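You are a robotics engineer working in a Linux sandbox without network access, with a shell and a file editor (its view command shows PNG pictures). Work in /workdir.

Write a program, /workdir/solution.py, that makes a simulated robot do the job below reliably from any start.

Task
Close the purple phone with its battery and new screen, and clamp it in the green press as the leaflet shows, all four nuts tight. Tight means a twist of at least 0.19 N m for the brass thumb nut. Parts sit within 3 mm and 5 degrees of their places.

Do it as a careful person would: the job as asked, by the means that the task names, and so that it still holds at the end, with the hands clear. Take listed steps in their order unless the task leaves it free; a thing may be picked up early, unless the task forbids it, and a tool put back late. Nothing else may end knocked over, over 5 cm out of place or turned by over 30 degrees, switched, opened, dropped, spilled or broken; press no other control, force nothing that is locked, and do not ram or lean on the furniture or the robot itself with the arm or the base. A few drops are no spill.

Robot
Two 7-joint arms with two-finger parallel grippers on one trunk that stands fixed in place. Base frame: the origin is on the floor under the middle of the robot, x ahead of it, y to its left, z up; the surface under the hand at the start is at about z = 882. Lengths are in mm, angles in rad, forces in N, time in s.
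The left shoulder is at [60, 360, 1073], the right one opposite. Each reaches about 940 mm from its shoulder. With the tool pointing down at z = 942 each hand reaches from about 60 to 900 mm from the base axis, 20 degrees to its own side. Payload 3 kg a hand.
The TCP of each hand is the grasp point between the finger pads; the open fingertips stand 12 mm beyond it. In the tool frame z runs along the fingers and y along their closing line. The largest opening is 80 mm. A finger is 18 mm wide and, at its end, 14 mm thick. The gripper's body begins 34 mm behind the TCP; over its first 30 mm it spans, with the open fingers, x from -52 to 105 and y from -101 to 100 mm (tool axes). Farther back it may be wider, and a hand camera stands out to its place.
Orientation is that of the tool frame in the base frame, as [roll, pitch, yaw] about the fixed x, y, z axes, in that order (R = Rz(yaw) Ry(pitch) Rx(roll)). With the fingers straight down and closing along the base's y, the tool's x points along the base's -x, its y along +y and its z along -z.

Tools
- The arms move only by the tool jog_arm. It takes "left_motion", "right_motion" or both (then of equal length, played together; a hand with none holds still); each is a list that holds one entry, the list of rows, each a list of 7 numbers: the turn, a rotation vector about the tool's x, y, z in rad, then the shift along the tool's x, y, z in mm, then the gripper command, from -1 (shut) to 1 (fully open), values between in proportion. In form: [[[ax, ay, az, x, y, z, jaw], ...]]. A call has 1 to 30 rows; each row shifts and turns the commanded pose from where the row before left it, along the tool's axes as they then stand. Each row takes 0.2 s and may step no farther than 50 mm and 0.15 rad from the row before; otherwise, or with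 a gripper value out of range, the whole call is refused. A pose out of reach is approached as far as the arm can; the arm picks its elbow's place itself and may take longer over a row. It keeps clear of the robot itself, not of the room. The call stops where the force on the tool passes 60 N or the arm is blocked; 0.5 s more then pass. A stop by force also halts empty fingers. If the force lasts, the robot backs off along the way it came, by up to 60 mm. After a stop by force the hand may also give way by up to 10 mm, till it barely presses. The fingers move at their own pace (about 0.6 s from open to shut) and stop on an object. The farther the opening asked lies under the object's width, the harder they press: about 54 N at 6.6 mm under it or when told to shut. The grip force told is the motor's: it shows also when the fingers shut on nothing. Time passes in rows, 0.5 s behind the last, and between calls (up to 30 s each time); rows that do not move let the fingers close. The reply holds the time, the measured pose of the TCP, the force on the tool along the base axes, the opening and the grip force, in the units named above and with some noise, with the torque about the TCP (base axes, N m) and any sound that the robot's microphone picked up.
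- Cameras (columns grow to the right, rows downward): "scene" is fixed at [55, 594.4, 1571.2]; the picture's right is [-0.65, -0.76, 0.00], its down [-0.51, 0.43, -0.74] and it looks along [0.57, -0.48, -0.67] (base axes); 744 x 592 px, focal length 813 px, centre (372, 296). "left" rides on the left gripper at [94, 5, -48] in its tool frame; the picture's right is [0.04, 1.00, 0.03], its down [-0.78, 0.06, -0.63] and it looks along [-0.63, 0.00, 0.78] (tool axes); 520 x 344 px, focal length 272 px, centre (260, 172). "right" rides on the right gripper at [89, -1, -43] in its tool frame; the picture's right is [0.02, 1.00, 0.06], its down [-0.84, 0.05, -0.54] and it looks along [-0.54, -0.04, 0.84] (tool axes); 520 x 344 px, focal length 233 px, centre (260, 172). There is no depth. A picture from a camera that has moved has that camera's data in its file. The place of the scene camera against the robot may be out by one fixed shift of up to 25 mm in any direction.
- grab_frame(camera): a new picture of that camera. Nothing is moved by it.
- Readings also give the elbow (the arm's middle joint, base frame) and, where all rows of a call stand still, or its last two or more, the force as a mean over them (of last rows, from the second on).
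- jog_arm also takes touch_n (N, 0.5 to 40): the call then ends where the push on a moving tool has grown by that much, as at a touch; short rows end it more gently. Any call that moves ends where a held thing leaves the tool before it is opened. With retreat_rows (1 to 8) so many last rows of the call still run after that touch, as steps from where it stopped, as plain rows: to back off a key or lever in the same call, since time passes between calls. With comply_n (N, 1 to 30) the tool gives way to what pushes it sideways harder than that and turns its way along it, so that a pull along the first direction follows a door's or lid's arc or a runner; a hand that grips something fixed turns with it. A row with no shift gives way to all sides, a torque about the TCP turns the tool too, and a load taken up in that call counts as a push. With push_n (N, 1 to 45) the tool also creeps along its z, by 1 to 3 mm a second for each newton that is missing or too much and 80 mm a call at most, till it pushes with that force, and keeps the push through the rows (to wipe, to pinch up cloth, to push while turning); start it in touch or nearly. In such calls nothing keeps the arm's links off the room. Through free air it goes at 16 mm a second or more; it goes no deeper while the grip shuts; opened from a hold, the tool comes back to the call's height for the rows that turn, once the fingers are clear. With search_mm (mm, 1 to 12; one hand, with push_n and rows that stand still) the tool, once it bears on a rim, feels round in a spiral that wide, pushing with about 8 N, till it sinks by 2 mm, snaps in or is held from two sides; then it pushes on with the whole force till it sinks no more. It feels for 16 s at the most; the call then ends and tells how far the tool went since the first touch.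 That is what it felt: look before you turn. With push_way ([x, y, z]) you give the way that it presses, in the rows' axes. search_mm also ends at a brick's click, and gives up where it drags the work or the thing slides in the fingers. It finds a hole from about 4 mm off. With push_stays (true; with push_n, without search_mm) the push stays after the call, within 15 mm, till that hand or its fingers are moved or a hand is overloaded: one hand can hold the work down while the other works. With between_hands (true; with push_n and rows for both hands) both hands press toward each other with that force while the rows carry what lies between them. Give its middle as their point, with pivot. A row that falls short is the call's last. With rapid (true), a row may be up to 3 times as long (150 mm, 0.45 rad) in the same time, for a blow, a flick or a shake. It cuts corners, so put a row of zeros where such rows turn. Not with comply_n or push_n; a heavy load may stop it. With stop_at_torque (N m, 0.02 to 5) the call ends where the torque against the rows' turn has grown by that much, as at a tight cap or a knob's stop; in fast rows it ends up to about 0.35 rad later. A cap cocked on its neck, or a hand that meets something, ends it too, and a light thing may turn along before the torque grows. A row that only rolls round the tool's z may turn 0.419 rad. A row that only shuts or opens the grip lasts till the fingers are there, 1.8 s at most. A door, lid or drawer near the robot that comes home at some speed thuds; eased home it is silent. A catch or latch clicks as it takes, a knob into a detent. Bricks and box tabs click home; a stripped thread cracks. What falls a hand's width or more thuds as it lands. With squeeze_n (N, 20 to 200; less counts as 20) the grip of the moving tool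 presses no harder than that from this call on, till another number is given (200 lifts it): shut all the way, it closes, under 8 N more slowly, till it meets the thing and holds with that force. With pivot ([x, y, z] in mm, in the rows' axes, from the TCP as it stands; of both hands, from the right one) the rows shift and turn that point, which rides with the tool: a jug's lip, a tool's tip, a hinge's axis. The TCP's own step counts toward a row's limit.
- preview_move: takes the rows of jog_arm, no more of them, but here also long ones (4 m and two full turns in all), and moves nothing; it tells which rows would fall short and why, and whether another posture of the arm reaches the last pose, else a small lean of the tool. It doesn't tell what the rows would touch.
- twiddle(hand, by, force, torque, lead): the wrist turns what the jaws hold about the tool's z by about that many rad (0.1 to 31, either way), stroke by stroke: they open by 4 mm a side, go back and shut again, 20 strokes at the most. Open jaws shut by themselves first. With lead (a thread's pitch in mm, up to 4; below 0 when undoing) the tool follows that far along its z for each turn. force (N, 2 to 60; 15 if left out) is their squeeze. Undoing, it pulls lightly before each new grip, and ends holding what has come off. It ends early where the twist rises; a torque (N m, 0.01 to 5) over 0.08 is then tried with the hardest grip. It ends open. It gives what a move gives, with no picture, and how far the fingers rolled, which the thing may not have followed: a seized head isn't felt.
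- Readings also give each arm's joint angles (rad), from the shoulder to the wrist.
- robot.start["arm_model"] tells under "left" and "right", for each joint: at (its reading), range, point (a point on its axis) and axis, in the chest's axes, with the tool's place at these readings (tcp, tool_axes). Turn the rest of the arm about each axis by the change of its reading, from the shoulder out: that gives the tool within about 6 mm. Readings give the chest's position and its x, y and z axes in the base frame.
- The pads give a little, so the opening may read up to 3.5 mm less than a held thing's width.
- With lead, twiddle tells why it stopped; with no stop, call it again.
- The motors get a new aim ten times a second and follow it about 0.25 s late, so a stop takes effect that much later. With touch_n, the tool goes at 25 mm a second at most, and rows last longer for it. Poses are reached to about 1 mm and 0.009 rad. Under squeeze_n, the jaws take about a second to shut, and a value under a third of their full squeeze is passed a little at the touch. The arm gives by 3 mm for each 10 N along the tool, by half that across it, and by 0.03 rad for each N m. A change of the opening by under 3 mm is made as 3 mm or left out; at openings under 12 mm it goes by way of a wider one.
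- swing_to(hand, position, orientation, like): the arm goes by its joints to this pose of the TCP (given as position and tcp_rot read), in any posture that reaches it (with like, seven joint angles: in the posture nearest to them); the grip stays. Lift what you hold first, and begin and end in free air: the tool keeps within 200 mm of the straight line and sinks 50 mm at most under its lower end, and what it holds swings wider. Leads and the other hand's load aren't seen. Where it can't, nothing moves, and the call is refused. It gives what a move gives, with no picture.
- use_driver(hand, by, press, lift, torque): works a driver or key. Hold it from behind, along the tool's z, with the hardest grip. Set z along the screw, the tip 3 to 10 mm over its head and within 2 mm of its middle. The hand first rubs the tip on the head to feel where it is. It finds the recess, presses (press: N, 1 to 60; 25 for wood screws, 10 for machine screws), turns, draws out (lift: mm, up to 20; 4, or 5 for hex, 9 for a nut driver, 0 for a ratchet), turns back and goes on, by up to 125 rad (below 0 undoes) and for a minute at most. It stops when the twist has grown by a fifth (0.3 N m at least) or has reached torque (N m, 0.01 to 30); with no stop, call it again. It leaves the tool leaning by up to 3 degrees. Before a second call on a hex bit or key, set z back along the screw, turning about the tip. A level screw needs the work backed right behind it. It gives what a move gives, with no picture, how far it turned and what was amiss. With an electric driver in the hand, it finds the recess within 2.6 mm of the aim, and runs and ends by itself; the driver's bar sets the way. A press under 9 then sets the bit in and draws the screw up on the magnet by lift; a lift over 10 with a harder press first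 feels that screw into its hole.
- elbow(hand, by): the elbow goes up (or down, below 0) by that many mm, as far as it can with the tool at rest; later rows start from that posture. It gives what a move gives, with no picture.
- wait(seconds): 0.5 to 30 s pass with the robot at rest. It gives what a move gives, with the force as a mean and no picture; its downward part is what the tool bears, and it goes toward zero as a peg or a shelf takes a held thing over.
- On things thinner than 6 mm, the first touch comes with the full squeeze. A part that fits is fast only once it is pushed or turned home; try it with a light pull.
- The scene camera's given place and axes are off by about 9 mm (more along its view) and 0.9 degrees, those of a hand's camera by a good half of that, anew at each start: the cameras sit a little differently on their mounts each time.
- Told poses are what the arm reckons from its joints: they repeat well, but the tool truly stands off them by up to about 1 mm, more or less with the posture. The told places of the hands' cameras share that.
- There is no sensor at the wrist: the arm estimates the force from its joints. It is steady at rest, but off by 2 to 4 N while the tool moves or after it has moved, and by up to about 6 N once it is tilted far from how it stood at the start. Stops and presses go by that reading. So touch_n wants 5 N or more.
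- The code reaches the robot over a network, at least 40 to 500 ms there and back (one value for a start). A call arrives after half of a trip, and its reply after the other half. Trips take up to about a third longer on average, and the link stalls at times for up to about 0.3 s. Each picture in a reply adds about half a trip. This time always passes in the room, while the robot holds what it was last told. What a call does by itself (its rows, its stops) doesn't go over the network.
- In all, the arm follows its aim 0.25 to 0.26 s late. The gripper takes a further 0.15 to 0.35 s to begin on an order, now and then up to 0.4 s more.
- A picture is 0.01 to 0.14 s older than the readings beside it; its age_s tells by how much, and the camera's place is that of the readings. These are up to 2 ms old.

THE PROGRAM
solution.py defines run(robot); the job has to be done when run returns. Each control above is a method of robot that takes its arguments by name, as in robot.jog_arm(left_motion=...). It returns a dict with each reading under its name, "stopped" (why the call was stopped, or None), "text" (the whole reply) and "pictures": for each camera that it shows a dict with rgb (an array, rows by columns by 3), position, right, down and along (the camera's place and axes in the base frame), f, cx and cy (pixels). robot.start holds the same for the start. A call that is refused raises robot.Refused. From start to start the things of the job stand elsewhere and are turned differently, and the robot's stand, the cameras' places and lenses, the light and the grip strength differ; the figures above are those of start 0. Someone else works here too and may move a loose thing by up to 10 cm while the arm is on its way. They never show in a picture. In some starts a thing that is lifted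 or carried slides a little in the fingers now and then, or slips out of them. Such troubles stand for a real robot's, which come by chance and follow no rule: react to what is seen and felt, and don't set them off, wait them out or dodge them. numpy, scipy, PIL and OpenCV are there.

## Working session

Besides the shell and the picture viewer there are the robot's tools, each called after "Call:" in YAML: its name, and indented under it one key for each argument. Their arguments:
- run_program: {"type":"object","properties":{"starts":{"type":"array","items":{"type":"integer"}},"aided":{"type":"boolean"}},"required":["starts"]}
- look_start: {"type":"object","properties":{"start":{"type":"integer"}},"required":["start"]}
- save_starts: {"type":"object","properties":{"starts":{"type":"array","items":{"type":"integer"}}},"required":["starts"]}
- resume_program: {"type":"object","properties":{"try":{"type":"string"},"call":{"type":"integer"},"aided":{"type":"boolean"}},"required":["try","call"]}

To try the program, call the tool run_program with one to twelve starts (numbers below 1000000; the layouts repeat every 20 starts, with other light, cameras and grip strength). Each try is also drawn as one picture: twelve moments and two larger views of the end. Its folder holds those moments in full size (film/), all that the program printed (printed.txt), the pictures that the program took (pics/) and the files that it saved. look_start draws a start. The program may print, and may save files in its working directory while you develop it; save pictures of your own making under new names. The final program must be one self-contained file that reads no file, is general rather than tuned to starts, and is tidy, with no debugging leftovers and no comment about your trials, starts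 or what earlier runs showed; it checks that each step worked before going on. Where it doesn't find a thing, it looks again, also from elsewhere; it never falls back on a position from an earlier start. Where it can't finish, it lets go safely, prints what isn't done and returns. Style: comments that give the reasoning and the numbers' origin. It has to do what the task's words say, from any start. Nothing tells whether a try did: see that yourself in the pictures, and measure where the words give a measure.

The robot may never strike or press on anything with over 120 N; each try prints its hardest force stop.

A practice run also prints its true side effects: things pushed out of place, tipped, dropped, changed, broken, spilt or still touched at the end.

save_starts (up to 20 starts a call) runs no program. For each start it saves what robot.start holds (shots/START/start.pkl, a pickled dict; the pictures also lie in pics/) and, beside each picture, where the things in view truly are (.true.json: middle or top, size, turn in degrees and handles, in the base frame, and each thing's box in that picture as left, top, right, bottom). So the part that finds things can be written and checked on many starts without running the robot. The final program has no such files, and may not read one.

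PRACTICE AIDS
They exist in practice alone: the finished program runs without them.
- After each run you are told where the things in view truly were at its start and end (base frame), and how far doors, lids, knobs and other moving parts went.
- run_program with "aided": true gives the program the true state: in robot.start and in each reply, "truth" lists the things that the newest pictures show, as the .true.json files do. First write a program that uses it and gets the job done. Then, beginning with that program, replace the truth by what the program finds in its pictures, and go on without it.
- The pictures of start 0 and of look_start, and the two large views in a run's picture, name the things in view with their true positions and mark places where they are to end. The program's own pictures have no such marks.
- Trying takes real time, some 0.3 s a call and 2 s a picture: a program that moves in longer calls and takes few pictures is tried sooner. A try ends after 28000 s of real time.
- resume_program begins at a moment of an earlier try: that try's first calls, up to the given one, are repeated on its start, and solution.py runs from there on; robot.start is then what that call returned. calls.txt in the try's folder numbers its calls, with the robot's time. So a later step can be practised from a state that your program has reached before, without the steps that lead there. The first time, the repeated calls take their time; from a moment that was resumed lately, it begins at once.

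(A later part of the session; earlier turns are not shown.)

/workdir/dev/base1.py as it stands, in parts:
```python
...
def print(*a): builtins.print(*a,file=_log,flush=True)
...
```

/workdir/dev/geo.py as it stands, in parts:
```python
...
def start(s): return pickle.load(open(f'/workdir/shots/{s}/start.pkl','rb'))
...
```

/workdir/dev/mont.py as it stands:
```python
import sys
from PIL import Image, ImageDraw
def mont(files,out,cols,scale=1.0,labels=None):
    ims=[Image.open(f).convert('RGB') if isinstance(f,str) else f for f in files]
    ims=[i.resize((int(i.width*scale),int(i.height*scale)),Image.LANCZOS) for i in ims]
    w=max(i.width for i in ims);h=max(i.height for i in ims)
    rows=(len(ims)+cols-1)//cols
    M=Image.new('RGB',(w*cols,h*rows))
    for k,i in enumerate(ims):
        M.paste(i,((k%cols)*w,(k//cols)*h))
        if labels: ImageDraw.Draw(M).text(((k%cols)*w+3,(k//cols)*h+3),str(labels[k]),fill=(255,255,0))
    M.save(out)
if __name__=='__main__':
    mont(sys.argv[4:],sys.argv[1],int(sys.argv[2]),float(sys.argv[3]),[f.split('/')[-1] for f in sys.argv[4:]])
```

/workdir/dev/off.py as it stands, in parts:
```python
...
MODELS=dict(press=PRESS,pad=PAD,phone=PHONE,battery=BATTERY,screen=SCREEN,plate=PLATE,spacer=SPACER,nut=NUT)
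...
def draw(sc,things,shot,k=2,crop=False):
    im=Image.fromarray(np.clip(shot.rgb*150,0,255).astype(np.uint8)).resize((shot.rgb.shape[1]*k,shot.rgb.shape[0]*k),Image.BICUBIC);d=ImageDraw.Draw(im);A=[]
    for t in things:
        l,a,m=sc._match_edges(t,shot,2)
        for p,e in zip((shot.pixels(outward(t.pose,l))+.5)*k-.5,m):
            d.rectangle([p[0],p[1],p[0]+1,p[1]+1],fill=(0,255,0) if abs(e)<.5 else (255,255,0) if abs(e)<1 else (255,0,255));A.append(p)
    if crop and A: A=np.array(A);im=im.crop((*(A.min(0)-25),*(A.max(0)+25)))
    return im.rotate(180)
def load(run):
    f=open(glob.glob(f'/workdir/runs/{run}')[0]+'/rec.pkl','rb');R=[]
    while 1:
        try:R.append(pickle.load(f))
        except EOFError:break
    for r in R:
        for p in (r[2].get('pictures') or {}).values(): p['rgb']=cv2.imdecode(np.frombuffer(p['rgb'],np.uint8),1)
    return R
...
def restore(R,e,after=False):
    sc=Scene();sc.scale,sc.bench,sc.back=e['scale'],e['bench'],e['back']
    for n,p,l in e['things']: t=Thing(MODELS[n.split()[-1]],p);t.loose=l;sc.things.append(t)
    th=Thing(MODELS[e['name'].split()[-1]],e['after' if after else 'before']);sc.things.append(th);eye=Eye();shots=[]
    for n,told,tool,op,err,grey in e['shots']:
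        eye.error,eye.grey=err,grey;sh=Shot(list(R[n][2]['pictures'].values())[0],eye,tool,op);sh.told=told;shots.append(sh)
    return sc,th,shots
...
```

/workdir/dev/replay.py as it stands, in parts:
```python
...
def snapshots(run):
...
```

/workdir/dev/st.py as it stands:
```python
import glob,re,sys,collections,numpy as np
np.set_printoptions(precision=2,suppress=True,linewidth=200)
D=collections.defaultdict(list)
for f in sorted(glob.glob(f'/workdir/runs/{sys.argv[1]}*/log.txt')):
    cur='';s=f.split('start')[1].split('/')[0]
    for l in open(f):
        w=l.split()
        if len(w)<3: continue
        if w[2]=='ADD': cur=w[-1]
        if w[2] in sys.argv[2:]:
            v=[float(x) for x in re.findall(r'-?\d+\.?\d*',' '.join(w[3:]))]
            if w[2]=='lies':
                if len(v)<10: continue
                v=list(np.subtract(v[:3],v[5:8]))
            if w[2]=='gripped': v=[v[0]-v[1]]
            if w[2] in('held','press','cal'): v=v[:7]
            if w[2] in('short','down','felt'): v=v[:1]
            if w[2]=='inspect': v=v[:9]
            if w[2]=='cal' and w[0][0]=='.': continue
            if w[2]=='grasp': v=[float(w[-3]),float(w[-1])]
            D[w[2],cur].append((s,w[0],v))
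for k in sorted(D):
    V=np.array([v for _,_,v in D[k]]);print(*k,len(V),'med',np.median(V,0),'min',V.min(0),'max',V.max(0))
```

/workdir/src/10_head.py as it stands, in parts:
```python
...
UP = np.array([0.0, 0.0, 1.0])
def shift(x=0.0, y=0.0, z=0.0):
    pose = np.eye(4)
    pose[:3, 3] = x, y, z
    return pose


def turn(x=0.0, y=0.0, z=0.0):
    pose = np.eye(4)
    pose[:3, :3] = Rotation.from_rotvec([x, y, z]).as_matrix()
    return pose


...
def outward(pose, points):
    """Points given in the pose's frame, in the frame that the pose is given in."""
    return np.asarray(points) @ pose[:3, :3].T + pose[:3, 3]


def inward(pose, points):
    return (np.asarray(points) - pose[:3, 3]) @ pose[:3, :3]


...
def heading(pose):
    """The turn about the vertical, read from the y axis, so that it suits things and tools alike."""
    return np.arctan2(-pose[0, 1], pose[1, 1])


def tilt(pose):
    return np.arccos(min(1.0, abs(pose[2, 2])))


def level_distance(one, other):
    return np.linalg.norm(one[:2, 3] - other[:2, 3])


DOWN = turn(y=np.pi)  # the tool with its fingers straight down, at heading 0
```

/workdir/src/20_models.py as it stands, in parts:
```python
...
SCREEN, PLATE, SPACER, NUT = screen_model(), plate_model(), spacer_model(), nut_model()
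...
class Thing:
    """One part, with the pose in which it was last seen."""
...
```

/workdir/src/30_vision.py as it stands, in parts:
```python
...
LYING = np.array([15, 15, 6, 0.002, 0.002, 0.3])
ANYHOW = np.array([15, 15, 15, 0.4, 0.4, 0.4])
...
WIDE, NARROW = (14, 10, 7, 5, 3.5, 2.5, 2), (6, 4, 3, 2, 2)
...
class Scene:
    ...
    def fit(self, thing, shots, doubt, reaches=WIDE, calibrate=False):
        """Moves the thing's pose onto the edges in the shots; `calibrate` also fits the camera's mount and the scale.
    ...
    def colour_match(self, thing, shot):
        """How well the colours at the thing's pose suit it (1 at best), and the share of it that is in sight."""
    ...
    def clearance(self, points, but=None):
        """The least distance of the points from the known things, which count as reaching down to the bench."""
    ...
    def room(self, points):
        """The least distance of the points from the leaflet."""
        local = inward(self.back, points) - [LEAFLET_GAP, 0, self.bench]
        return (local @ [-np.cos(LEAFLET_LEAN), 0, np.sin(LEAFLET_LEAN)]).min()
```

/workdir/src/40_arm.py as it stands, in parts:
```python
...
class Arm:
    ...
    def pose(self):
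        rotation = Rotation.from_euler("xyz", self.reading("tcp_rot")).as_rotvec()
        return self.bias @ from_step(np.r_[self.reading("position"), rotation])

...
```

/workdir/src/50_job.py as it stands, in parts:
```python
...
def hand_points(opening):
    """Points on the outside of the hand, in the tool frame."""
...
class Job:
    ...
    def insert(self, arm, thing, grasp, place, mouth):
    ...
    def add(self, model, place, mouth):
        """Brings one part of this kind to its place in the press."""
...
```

View /workdir/tmp/a.png

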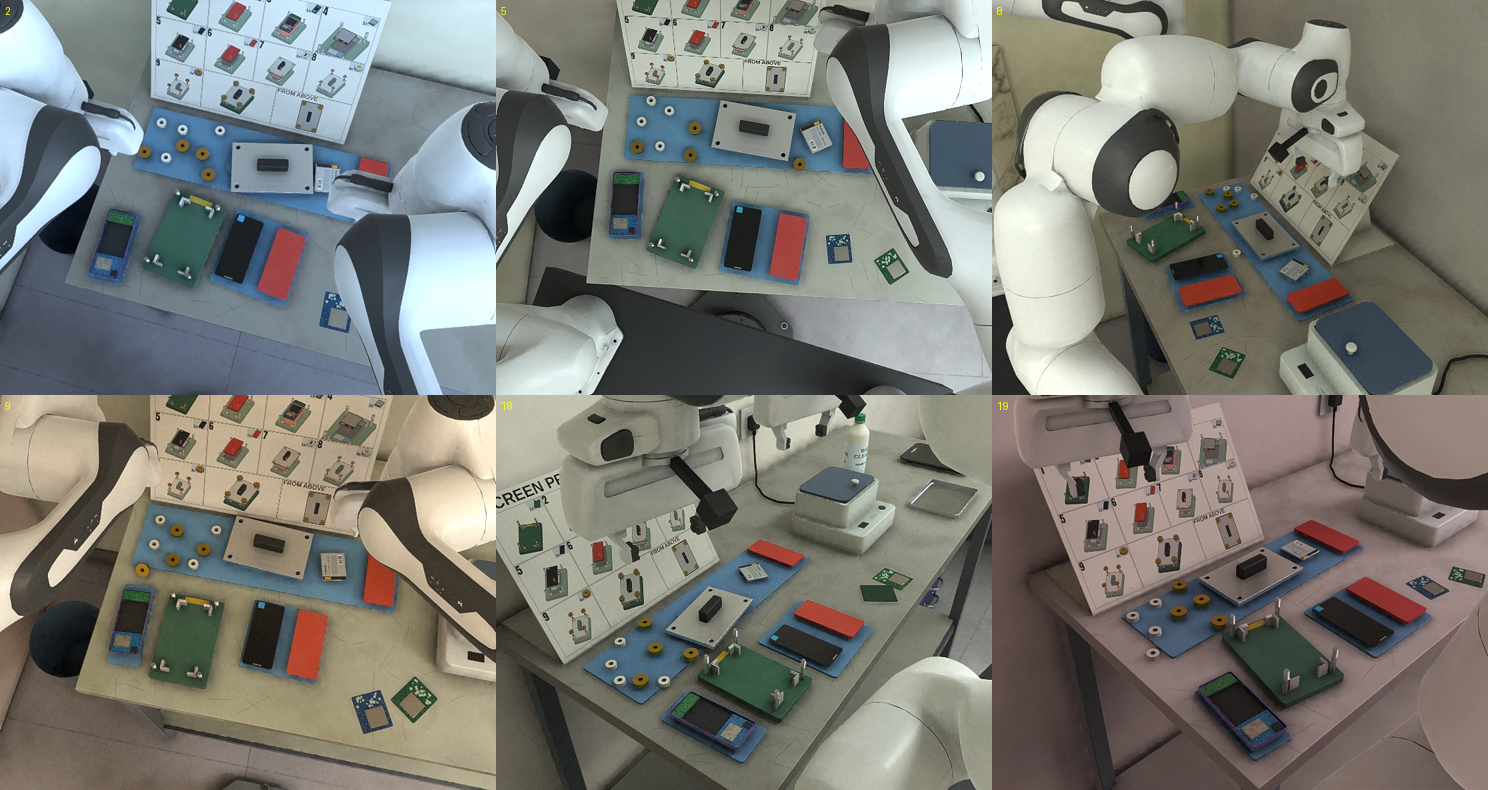

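```bash
cd /workdir && cat dev/ev.py; python dev/ev.py 013 | cut -c1-200 | head -50; python - <<'E'
import sys; sys.path.insert(0,'dev')
from off import *
for s in range(40):
    seen=set()
    for c in ['scene','left','right']:
        for t in json.load(open(f'/workdir/shots/{s}/pics/000_{c}.true.json'))['things']:
            if t.get('tilt',0)>2 and t['name'].split()[-1] in MODELS and str(t['centre']) not in seen:
                seen.add(str(t['centre'])); print(s,t['name'],t['centre'],t['tilt'],t['foot_top_z'])
E
```

```text
"""true disturbances: slides in the hand, and things that moved away from any hand"""
from off import *
for d in sorted(glob.glob(f'/workdir/runs/{sys.argv[1]}*')):
    f=open(d+'/rec.pkl','rb');i=-1;ref={};out=[];last=None
    while 1:
        try:n,k,r=pickle.load(f)
        except EOFError:break
        i+=1
        if not r.get('truth') or 'left_position' not in r: continue
        T=[t for t in r['truth'] if 'yaw' in t]
        for h in('left','right'):
            P=toolpose(r,h)
            if r[h+'_finger_force']>8 and r[h+'_gripper_width']>5:
                c=[t for t in T if np.linalg.norm(inward(P,t['centre'])-[0,0,8])<25 and t['name'].split()[-1] in MODELS and not t['name'].endswith('press')]
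                if h in ref: c=[t for t in c if t['name']==ref[h][0]]
                if c:
                    t=min(c,key=lambda t:np.linalg.norm(inward(P,t['centre'])-[0,0,8]));v=np.r_[inward(P,t['centre']),t['tilt']-np.degrees(tilt(P))]
                    if h in ref and (np.abs(v-ref[h][1])>[1.9,1.9,1.9,3]).any() and not(t['name'].endswith('nut') and abs(np.array(k.get(h+'_motion',[[[0]*7]])[0])[:,2].sum())>.5 and abs(np.array(k[h+'_motion'][0])[:,3:5]).sum()<5): out.append(f'{i} SLIDE {t["name"].split()[-1]} {v-ref[h][1]}');ref.pop(h)
                    ref.setdefault(h,(t['name'],v))
            else: ref.pop(h,None)
        if last:
            for t in T:
                same=[u for u in last if u['name']==t['name']];now=[u for u in T if u['name']==t['name']]
                if same and len(same)==len(now) and min(np.linalg.norm(np.subtract(u['centre'],t['centre'])) for u in same)>4 and all(np.linalg.norm(np.subtract(r[h+'_position'],t['centre']))>30 for h in('left','right')):
                    u=[u for u in same if min(np.linalg.norm(np.subtract(u['centre'],w['centre'])) for w in now)>4]
                    if u and np.linalg.norm(np.subtract(t['centre'],u[0]['centre']))<130: out.append(f'{i} MOVED {t["name"].split()[-1]} {u[0]["centre"]} by {np.subtract(t["centre"],u[0]["centre"])} yaw {t["yaw"]-u[0]["yaw"]} tilt {t["tilt"]}')
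        last=T
    print(d.split('/')[-1],'; '.join(out[:5]))
013_start101 54 SLIDE pad [-0.26 -0.5  -7.29  0.77]; 208 SLIDE nut [2.01 0.85 0.   0.08]; 214 SLIDE nut [-0.84  0.32 -0.6  -4.7 ]; 262 SLIDE nut [-1.62  1.63 -0.39 -4.86]; 310 SLIDE nut [-0.07  1.31 -
013_start102 55 SLIDE pad [-0.35  0.2  -6.3   0.23]
013_start103 170 MOVED nut [640.0, 156.0, 901.0] by [ 40. -64.   0.] yaw 1.0 tilt 0; 172 MOVED nut [680.0, 92.0, 901.0] by [ 10. -16.   0.] yaw -3.0 tilt 0
013_start104 98 MOVED screen [421.0, 22.0, 899.0] by [ -1.   1. -10.] yaw 0.0 tilt 0; 325 SLIDE nut [ 2.24  0.44  0.28 -0.19]; 371 SLIDE nut [-1.06  0.33  0.31  3.17]; 373 SLIDE nut [-0.5  -0.35  0.29
013_start105 200 MOVED nut [484.0, 216.0, 900.0] by [37. 47.  0.] yaw -4.0 tilt 0; 202 MOVED nut [521.0, 263.0, 900.0] by [20. 24.  0.] yaw 1.0 tilt 0
013_start108 
013_start109 164 SLIDE spacer [ 0.49  0.43 -1.51  9.81]; 167 SLIDE spacer [  0.16  -0.15   0.36 -18.38]; 178 SLIDE spacer [-0.24  0.85  2.4  -0.06]; 182 SLIDE spacer [ 0.6   0.08 -0.39  3.44]; 185 SLI
013_start111 209 SLIDE nut [-0.83 -0.75 -4.6   1.49]; 233 MOVED nut [376.0, 92.0, 930.0] by [ -9.  38. -37.] yaw -231.0 tilt 90; 235 MOVED press [435.0, 76.0, 909.0] by [ 0. -5.  0.] yaw 3.0 tilt 0; 2
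013_start113 262 SLIDE nut [ 0.78 -0.75 -2.19  1.45]; 266 MOVED nut [469.0, 18.0, 938.0] by [-20. -40. -47.] yaw -267.0 tilt 153; 314 SLIDE nut [-4.3  -0.12 -2.68 -0.19]; 363 SLIDE nut [-0.35 -0.74 -2
013_start116 302 MOVED nut [512.0, 254.0, 896.0] by [-33. -64.   0.] yaw 22.0 tilt 0; 319 SLIDE nut [-0.46 -0.28  0.84 -5.8 ]; 418 SLIDE nut [0.16 0.93 2.25 0.05]
013_start118 83 SLIDE battery [-1.06  2.24  0.4  -0.22]
013_start119 
9 brass thumb nut [605.0, 208.0, 892.0] 42 [875.0, 908.0]
29 brass thumb nut [608.0, 207.0, 891.0] 36 [876.0, 907.0]
```

```bash
cd /workdir && rm -f tmp/a.png; python - <<'E'
import sys; sys.path.insert(0,'dev')
from off import *
R=load('013_start109')
ims=[]
for i,(n,k,r) in enumerate(R):
    if i in (0,) or not r.get('truth'): continue
    T=[t for t in r['truth'] if t.get('tilt',0)>20 and t['name'].endswith('nut')]
    if T and r.get('pictures'):
        h=list(r['pictures'])[0]; p=r['pictures'][h]
        C=np.stack([p[k] for k in('right','down','along')]); v=C@(np.array(T[0]['centre'])-p['position']); u=np.array([p['cx'],p['cy']])+p['f']*v[:2]/v[2]
        if 30<u[0]<490 and 30<u[1]<310: ims.append((v[2],i,u,p['rgb'],T[0]))
ims.sort(key=lambda a:a[0]); print([(int(a[0]),a[1]) for a in ims][:12], ims[0][4] if ims else None)
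W=Image.new('RGB',(1200,400))
for j,(d,i,u,rgb,t) in enumerate(ims[:3]):
    W.paste(Image.fromarray(rgb).crop((u[0]-60,u[1]-60,u[0]+60,u[1]+60)).resize((400,400),Image.BICUBIC).rotate(180),(400*j,0))
if not ims:
    for j,s in enumerate((9,29)):
        for t in json.load(open(f'/workdir/shots/{s}/pics/000_scene.true.json'))['things']:
            if t.get('tilt',0)>20 and t['name'].endswith('nut'):
                b=t['box']; c=((b[0]+b[2])/2,(b[1]+b[3])/2)
                W.paste(Image.open(f'shots/{s}/pics/000_scene.png').convert('RGB').crop((c[0]-50,c[1]-50,c[0]+50,c[1]+50)).resize((400,400),Image.BICUBIC),(400*j,0))
W.save('tmp/a.png')
print([ (t['centre'],t['tilt'],t['foot_top_z']) for t in R[2][2]['truth']+R[4][2]['truth'] if t['name'].endswith('nut')])
E
grep -v "confirm\|  go " runs/013_start109/log.txt | tail -30 | cut -c1-170
```

```text
[(96, 174), (165, 172), (180, 163), (180, 166), (186, 139), (201, 170), (206, 161), (209, 15), (230, 132), (237, 52), (237, 58), (237, 67)] {'name': 'brass thumb nut', 'centre': [606.0, 207.0, 892.0], 'size': [27.0, 27.0, 14.0], 'yaw': -50.0, 'tilt': 42, 'foot_top_z': [875.0, 908.0]}
[([686.0, 141.0, 893.0], 0, [886.0, 900.0]), ([641.0, 88.0, 893.0], 0, [886.0, 900.0]), ([606.0, 207.0, 892.0], 42, [875.0, 908.0]), ([620.0, 149.0, 893.0], 0, [886.0, 900.0]), ([686.0, 141.0, 893.0], 0, [886.0, 900.0]), ([641.0, 88.0, 893.0], 0, [886.0, 900.0]), ([606.0, 207.0, 892.0], 42, [875.0, 908.0]), ([620.0, 149.0, 893.0], 0, [886.0, 900.0])]
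.167 263   STOP stopped in row 13 (left hand): the force on the tool changed by as much as was asked; the commanded pose now lies on the row's line, as far along as t
167 263   down 2.01 [-0.3 -0.1 -2.1 0.3 2.1 0.1] [-2.1 -0.7 1.8] 17.70
170 266   inspect 0.77 [0.75 0.79] [0.2 -0.1 -0.7 -9.8 1.4 -0.0] TRUE 514 64 925 h8 t0
170 266 ADD spacer
172 268   grasp <660.4 187.7 898.9 h-10.0 t0.0> clear 8.33 room 69.50
174 270   lies <660.2 188.1 886.1 h0.0 t0.0> TRUE 659 188 886 h-75 t0
175 274   short 0.09 [0.8 -0.3 -0.1 -1.6 0.0 0.1] [0.0 0.4 -0.5]
176 275   gripped 17.70 19.32 16.10
179 280   slid? 0.39 0.44
179 280   held 0.39 [-3.0 -0.0 -0.0 -0.0 -12.8 -0.0] 17.40 TRUE 378 97 972 h-81 t1
179 280   press 0.85 [-0.1 -0.0 0.0 -0.1 0.0 -0.7]
181 281   held 0.79 [-0.5 0.1 -0.0 -0.1 0.4 0.0] 17.40 TRUE 381 96 942 h-81 t0
181 281   press 0.89 [0.1 -0.3 0.0 -0.1 0.0 1.5]
181 281   off [0.9 0.1 -0.0 -0.7 1.5 5.2]
.182 284   STOP stopped in row 6 (left hand): the force on the tool changed by as much as was asked; the commanded pose now lies on the row's line, as far along as th
182 284   down 16.43 [-0.5 -0.1 -16.4 -0.7 2.6 -2.8] [-1.3 0.5 -0.4] 17.40
184 285   slid? 0.59 0.37
184 285   held 0.59 [1.1 -0.5 0.0 0.2 8.0 -0.0] 17.40 TRUE 382 95 942 h-81 t5
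184 285   press 0.91 [-0.0 -0.2 0.0 -0.1 0.0 1.3]
184 285   off [-2.4 -0.6 -0.6 -0.9 10.5 -3.0]
.185 287   STOP stopped in row 6 (left hand): the force on the tool changed by as much as was asked; the commanded pose now lies on the row's line, as far along as th
185 287   down 15.73 [-0.7 -0.2 -15.7 -2.9 2.5 4.9] [-1.0 1.1 1.0] 17.40
187 288   slid? 0.49 0.47
187 288   held 0.49 [0.9 -0.1 0.0 -0.0 3.0 -0.0] 17.40 TRUE 380 96 941 h-82 t10
187 288   press 0.92 [-0.2 -0.2 0.0 -0.1 0.0 1.3]
187 288   off [-1.3 -0.2 -0.7 -2.9 5.5 4.9]
.188 292   STOP stopped in row 12 (left hand): the force on the tool changed by as much as was asked; the commanded pose now lies on the row's line, as far along as t
188 292   down 2.85 [0.4 -0.3 -2.9 3.1 -2.5 -2.1] [-1.5 -0.5 2.8] 17.40
188 292 TROUBLE the spacer does not go in
188 292 END cpu 9.16
```

View /workdir/tmp/a.png

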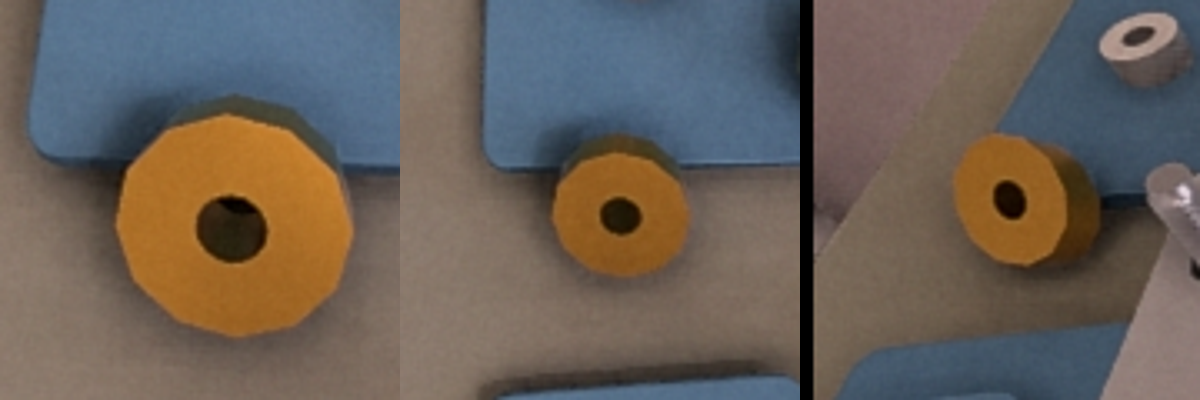

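```bash
cd /workdir && cat dev/replay.py | head -20; nproc; cat > dev/t19.py <<'E'
from off import *
from multiprocessing import Pool
def anyhow(sc,th,shots):
    h=th.model.height/2*sc.scale; mid=shift(*outward(th.pose,UP*h)); out=[]
    for t in (0.7,1.5):
        for a in np.arange(8)*np.pi/4:
            th.pose=mid@turn(t*np.cos(a),t*np.sin(a))@shift(z=-h)
            if len(shots)>1: sc.fit(th,shots[:1],ANYHOW*[1,1,.1,1,1,1],NARROW)
            s=sc.fit(th,shots,ANYHOW); out.append((s,th.pose))
    return out
def one(run):
    R=load(run); L=[]
    for e in snapshots(run):
        if e['who']=='pick' and e['name'] in('nut','spacer'):
            sc,th,shots=restore(R,e,True); p=th.pose
            o=[x for x in anyhow(sc,th,shots) if tilt(x[1])>.25]
            b=max(o,key=lambda x:x[0]) if o else (0,p)
            L.append((e['name'],round(e['share'],2),round(b[0],2),round(tilt(b[1]),2)))
    return L
if __name__=='__main__':
    runs=[d.split('/')[-1] for d in sorted(glob.glob('/workdir/runs/013*'))]
    with Pool(4) as P: L=sum(P.map(one,runs),[])
    for n in('nut','spacer'): print(n,sorted([tuple(map(float,x[1:])) for x in L if x[0]==n]))
    R=load('013_start109'); e=[e for e in snapshots('013_start109') if e['who']=='pick' and e['n']==174][0]
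    sc,_,shots=restore(R,e,True); print([(t.model.name,t.pose[:3,3].round()) for t in sc.things if t.model is NUT])
    sc.things=[t for t in sc.things if level_distance(t.pose,shift(606,207))>15]
    for S in (shots[:1],shots[1:],shots):
        th=Thing(NUT,shift(604,207,885)); s=sc.fit(th,S,LYING); print('level',s,th.pose[:3,3],sc.colour_match(th,S[0]))
        t0=time.time(); o=sorted(anyhow(sc,th,S),key=lambda x:-x[0]); print(time.time()-t0)
        for s,p in o[:4]: th.pose=p; print('  ',round(s,2),outward(p,UP*7),p[:3,2],np.round(sc.colour_match(th,S[0]),2))
E
cd dev && time python t19.py; python - <<'E'
import pickle
s=pickle.load(open('/workdir/shots/0/start.pkl','rb'))
for h in('left','right'): print(s['arm_model'][h]['range'])
E
```

```text
"""replays a run with its own solution.py and stores a snapshot before and after every fit"""
import sys,os,pickle,glob,numpy as np,cv2
def snapshots(run):
    d=glob.glob(f'/workdir/runs/{run}')[0];out='/workdir/tmp/snap_'+os.path.basename(d)+'.pkl'
    if os.path.exists(out): return pickle.load(open(out,'rb'))
    if os.path.exists(d+'/snap.pkl'):
        f=open(d+'/snap.pkl','rb');S=[]
        while 1:
            try:S.append(pickle.load(f))
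            except EOFError:return S
    from off import load
    R=load(run);src=open(d+'/solution.py').read().split('# ======== development')[0];G={'note':lambda *a,**k:None};exec(src,G);S=[];N=[0]
    class Fake:
        start=R[0][2];Refused=KeyError
        def __getattr__(s,n):
            def f(**k): N[0]+=1;assert R[N[0]][0]==n;return R[N[0]][2]
            return f
    look=G['Arm'].look
    def lk(s): sh=look(s);sh.n=N[0];return sh
    G['Arm'].look=lk;fit=G['Scene'].fit
2
nut [(0.91, 0.57, 1.16), (0.91, 0.7, 1.41), (0.91, 0.72, 1.37), (0.92, 0.68, 0.99), (0.92, 0.75, 1.45), (0.93, 0.73, 1.49), (0.93, 0.76, 1.35), (0.93, 0.76, 1.43), (0.93, 0.76, 1.44), (0.93, 0.76, 1.44), (0.93, 0.76, 1.47), (0.93, 0.78, 1.46), (0.93, 0.8, 1.44), (0.94, 0.55, 0.8), (0.94, 0.72, 1.41), (0.94, 0.74, 1.42), (0.94, 0.78, 1.43), (0.95, 0.61, 1.46), (0.95, 0.64, 0.7), (0.95, 0.69, 1.11), (0.95, 0.7, 0.82), (0.95, 0.75, 1.41), (0.95, 0.75, 1.41), (0.95, 0.77, 0.85), (0.95, 0.77, 1.49), (0.96, 0.78, 0.91), (0.97, 0.76, 1.44)]
spacer [(0.8, 0.86, 1.56), (0.82, 0.8, 1.52), (0.82, 0.8, 1.55), (0.84, 0.65, 0.42), (0.84, 0.82, 1.52), (0.88, 0.58, 0.83), (0.89, 0.82, 1.41), (0.9, 0.84, 1.48), (0.91, 0.71, 1.49), (0.91, 0.79, 1.49), (0.91, 0.8, 1.48), (0.91, 0.83, 1.44), (0.91, 0.84, 0.9), (0.91, 0.84, 1.42), (0.91, 0.87, 1.5), (0.92, 0.68, 1.27), (0.92, 0.76, 1.07), (0.92, 0.82, 0.96), (0.92, 0.86, 1.48), (0.92, 0.87, 1.44), (0.92, 0.88, 1.48), (0.93, 0.8, 1.46), (0.93, 0.87, 1.48), (0.94, 0.86, 1.41), (0.94, 0.88, 1.02), (0.94, 0.88, 1.49), (0.95, 0.82, 1.51), (0.95, 0.87, 1.56), (0.96, 0.83, 0.95), (0.96, 0.86, 1.51), (0.97, 0.8, 0.92), (0.98, 0.86, 1.51), (0.98, 0.88, 1.54), (0.98, 0.89, 1.49), (0.98, 0.91, 1.45), (0.98, 0.92, 0.89), (0.99, 0.88, 0.95), (0.99, 0.89, 0.93), (1.0, 0.87, 1.56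), (1.0, 0.88, 0.93), (1.0, 0.92, 0.86)]
[('nut', array([621., 149., 885.])), ('nut', array([642.,  86., 884.])), ('nut', array([605., 208., 883.])), ('nut', array([689., 140., 884.]))]
level 0.6615384615384615 [601.74 209.19 883.8 ] (np.float32(0.9203543), np.float64(1.0))
0.15372109413146973
   0.92 [606.66 207.49 890.54] [-0.64  0.21  0.74] [1. 1.]
   0.91 [606.62 207.39 890.59] [-0.64  0.23  0.74] [1. 1.]
   0.84 [603.46 208.37 883.45] [ 0.83 -0.27 -0.49] [0.91 1.  ]
   0.82 [603.53 208.43 883.22] [ 0.81 -0.31 -0.49] [0.91 1.  ]
level 0.578125 [601.82 209.22 884.58] (np.float32(0.9627427), np.float64(1.0))
0.1539020538330078
   0.84 [606.14 207.95 891.8 ] [-0.63  0.21  0.75] [1. 1.]
   0.83 [606.07 207.85 891.82] [-0.62  0.22  0.75] [1. 1.]
   0.83 [606.11 207.87 891.76] [-0.62  0.22  0.75] [1. 1.]
   0.81 [606.11 207.7  891.47] [-0.61  0.26  0.75] [1. 1.]
level 0.5891472868217055 [601.76 209.23 884.44] (np.float32(0.9235513), np.float64(1.0))
0.40958118438720703
   0.88 [606.31 207.7  891.61] [-0.63  0.22  0.74] [1. 1.]
   0.88 [606.35 207.72 891.46] [-0.63  0.22  0.74] [1. 1.]
   0.87 [606.34 207.65 891.28] [-0.62  0.23  0.75] [1. 1.]
   0.87 [606.31 207.72 891.46] [-0.63  0.22  0.75] [1. 1.]
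[[-2.86234, 2.86234], [-1.72788, 1.72788], [-2.86234, 2.86234], [0.10472, 3.03687], [-2.86234, 2.86234], [-0.57596, 3.12414], [-3.64774, 2.07694]]
[[-2.86234, 2.86234], [-1.72788, 1.72788], [-2.86234, 2.86234], [0.10472, 3.03687], [-2.86234, 2.86234], [-0.57596, 3.12414], [-3.64774, 2.07694]]
real	0m17.543s
user	0m32.668s
sys	0m0.492s
```

```bash
cd /workdir && rm -f tmp/a.png; python - <<'E'
import sys; sys.path.insert(0,'dev')
from off import *
W=Image.new('RGB',(1500,600))
for row,run in enumerate(('013_start111','013_start113')):
    R=load(run)
    ims=[]
    for i,(n,k,r) in enumerate(R):
        if i in (0,) or not r.get('truth'): continue
        for t in [t for t in r['truth'] if t.get('tilt',0)>40 and t['name'].endswith('nut')]:
          if r.get('pictures'):
            h=list(r['pictures'])[0]; p=r['pictures'][h]
            C=np.stack([p[k] for k in('right','down','along')]); v=C@(np.array(t['centre'])-p['position']); u=np.array([p['cx'],p['cy']])+p['f']*v[:2]/v[2]
            if 30<u[0]<490 and 130<u[1]<310: ims.append((v[2],i,u,p['rgb'],t))
    ims.sort(key=lambda a:a[0]); print([(int(a[0]),a[1],a[4]['tilt'],a[4]['centre']) for a in ims][:10])
    for j,(d,i,u,rgb,t) in enumerate(ims[:10:2]):
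        W.paste(Image.fromarray(rgb).crop((u[0]-60,u[1]-60,u[0]+60,u[1]+60)).resize((300,300),Image.BICUBIC).rotate(180),(300*j,300*row))
W.save('tmp/a.png')
E
```

```text
[(148, 243, 90, [367.0, 131.0, 893.0]), (160, 341, 90, [339.0, 42.0, 893.0]), (168, 291, 180, [536.0, 16.0, 888.0]), (177, 252, 90, [367.0, 131.0, 893.0]), (189, 341, 180, [536.0, 16.0, 888.0]), (208, 390, 90, [339.0, 42.0, 893.0]), (211, 341, 90, [367.0, 137.0, 893.0]), (219, 390, 180, [536.0, 16.0, 888.0]), (290, 626, 180, [536.0, 16.0, 888.0])]
[(136, 396, 90, [434.0, 85.0, 930.0]), (162, 300, 153, [449.0, -22.0, 891.0]), (164, 311, 153, [449.0, -22.0, 891.0]), (189, 309, 153, [449.0, -22.0, 891.0]), (216, 566, 91, [432.0, 89.0, 931.0]), (261, 566, 153, [449.0, -22.0, 891.0])]
```

View /workdir/tmp/a.png

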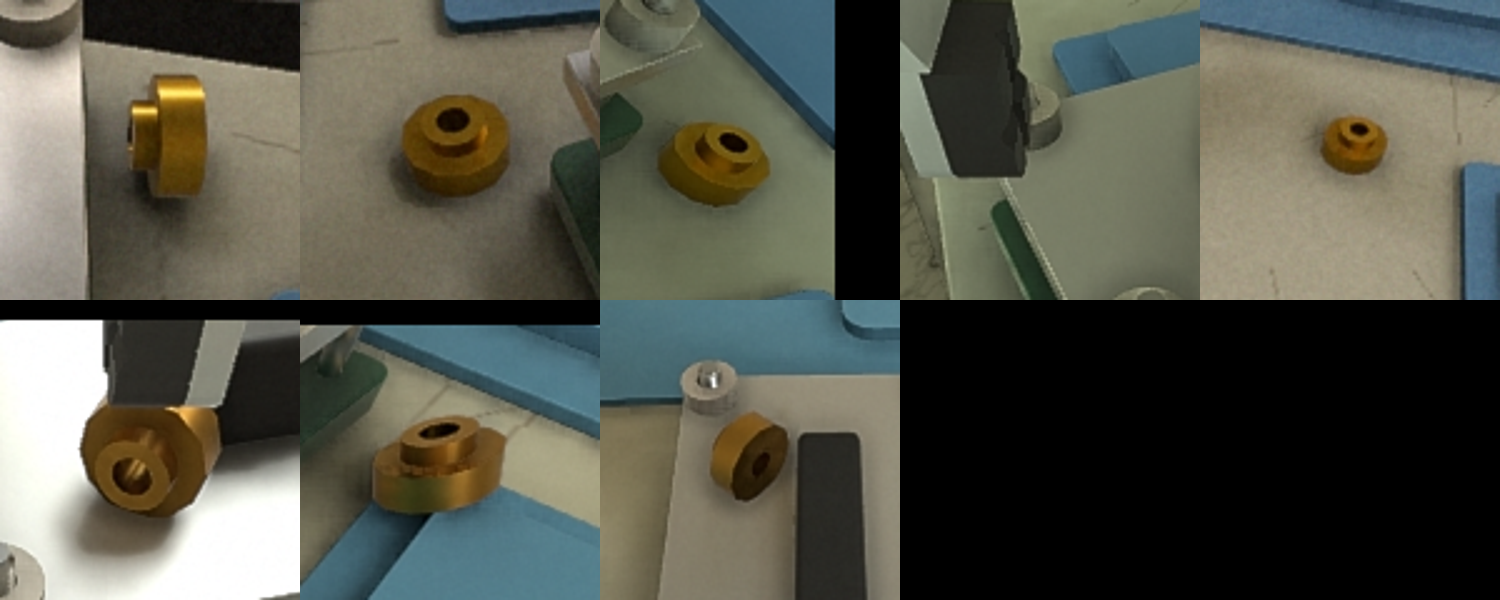

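```bash
cd /workdir && rm -f tmp/a.png; grep -v "confirm\|  go " runs/013_start102/log.txt | tail -22 | cut -c1-170; cd dev; python st.py 013 held | cut -c1-220; python - <<'E'
from off import *
run='013_start102';R=load(run)
e=[e for e in snapshots(run) if e['who']=='pick' and e['name']=='battery'][0]
sc,th,shots=restore(R,e,True)
print(th.pose[:3,3],heading(th.pose),heading(sc.back),inward(sc.back,th.pose[:3,3]))
for q in range(4):
  for x in (0,16,-16):
    w=(50,62)[q%2]*sc.scale+8
    g=turn(z=q*np.pi/2)@shift(x,0,13)@DOWN; P=outward(th.pose@g,hand_points(w))
    print(q,x,round(heading(th.pose@g),2),round(sc.clearance(P,but=th),1),round(sc.room(P),1))
W=Image.new('RGB',(1040,344))
for j,s in enumerate(shots): W.paste(draw(sc,sc.things,s,k=1),(520*j,0))
W.save('../tmp/a.png')
E
```

```text
.79 124   STOP stopped in row 9 (right hand): the force on the tool changed by as much as was asked; the commanded pose now lies on the row's line, as far along as t
79 124   short 7.21 [0.3 0.3 -7.2 2.0 2.4 1.8] [0.9 0.2 -0.3]
79 124 TROUBLE the fingers met something beside the battery
81 126 ADD battery
83 128   grasp <772.4 -87.7 894.0 h9.5 t0.1> clear -7.14 room 49.17
85 130   lies <772.4 -87.6 881.3 h-170.6 t0.2> TRUE 772 -89 882 h-171 t0
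.86 133   STOP stopped in row 9 (right hand): the force on the tool changed by as much as was asked; the commanded pose now lies on the row's line, as far along as t
86 133   short 7.29 [-0.5 0.3 -7.3 -5.0 0.7 -0.0] [1.7 -0.5 1.4]
86 133 TROUBLE the fingers met something beside the battery
88 135 ADD battery
90 136   grasp <772.5 -87.9 893.9 h9.5 t0.2> clear -7.25 room 49.17
92 138   lies <772.4 -87.8 881.3 h-170.6 t0.2> TRUE 772 -89 882 h-171 t0
.93 141   STOP stopped in row 8 (right hand): the force on the tool changed by as much as was asked; the commanded pose now lies on the row's line, as far along as t
93 141   short 7.35 [-0.2 -0.4 -7.4 -4.8 1.2 -1.1] [0.9 0.9 1.0]
93 141 TROUBLE the fingers met something beside the battery
95 143 ADD battery
97 145   grasp <772.7 -87.9 894.0 h9.5 t0.2> clear -7.13 room 49.06
99 147   lies <772.6 -87.7 881.3 h-170.5 t0.3> TRUE 772 -89 882 h-171 t0
.100 150   STOP stopped in row 9 (right hand): the force on the tool changed by as much as was asked; the commanded pose now lies on the row's line, as far along as t
100 150   short 7.21 [0.1 0.0 -7.2 -2.8 3.2 -0.4] [1.5 0.3 0.2]
100 150 TROUBLE the fingers met something beside the battery
102 152 END cpu 9.15
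held battery 22 med [ 0.94  0.    0.    0.   -0.1   0.5  -1.7 ] min [  0.83  -0.6   -1.3    0.    -1.   -14.5   -9.5 ] max [ 0.99  1.2   0.7   0.1   0.9  44.5   2.1 ]
held nut 48 med [ 0.71  0.65  0.    0.    0.   -2.    0.  ] min [   0.36   -0.6    -1.     -1.3    -0.5  -153.3     0.  ] max [ 1.   4.   0.4  0.7  0.9 11.7  0. ]
held pad 46 med [ 0.86  0.   -0.05  0.   -0.05 -2.75 -0.9 ] min [  0.49  -0.8   -0.7   -0.1   -1.2  -26.7   -7.5 ] max [ 1.   1.   0.7  1.5  1.  17.   3.5]
held phone 24 med [ 0.91  0.05  0.05 -0.05 -0.4  -0.15 -0.35] min [  0.8  -0.4  -0.4  -0.2  -1.  -10.2  -3.4] max [0.98 0.6  0.7  0.4  1.1  8.   4.7 ]
held plate 22 med [ 0.82 -0.05  0.    0.    0.1   0.3  -0.05] min [  0.76  -0.9   -0.6   -0.2   -2.8  -11.1   -8.2 ] max [ 0.89  0.8   0.9   0.2   1.2   8.7  10.2 ]
held screen 22 med [ 0.88  0.05 -0.05  0.   -0.05 -3.6   0.6 ] min [  0.71  -0.4   -0.7   -0.2   -0.5  -14.2   -7.3 ] max [0.99 0.5  0.8  0.1  0.4  6.5  5.5 ]
held spacer 73 med [ 0.81  0.1   0.    0.    0.   -2.    0.  ] min [   0.39   -3.     -0.8    -1.7    -0.3  -251.5     0.  ] max [  1.    1.9   1.    3.3   0.2 248.4   0. ]
[772.54 -87.83 881.4 ] -2.9773247099955844 0.015474851677377346 [-67.92 -99.77 881.4 ]
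0 0 -2.98 -6.8 -9.5
0 16 -2.98 -6.8 5.1
0 -16 -2.98 -6.7 -24.1
1 0 -1.41 15.3 3.5
1 16 -1.41 15.5 1.3
1 -16 -1.41 0.9 5.7
2 0 0.16 -6.8 49.3
2 16 0.16 -6.7 34.7
2 -16 0.16 -6.8 63.8
3 0 1.74 15.3 3.5
3 16 1.74 0.9 5.7
3 -16 1.74 22.4 1.3
```

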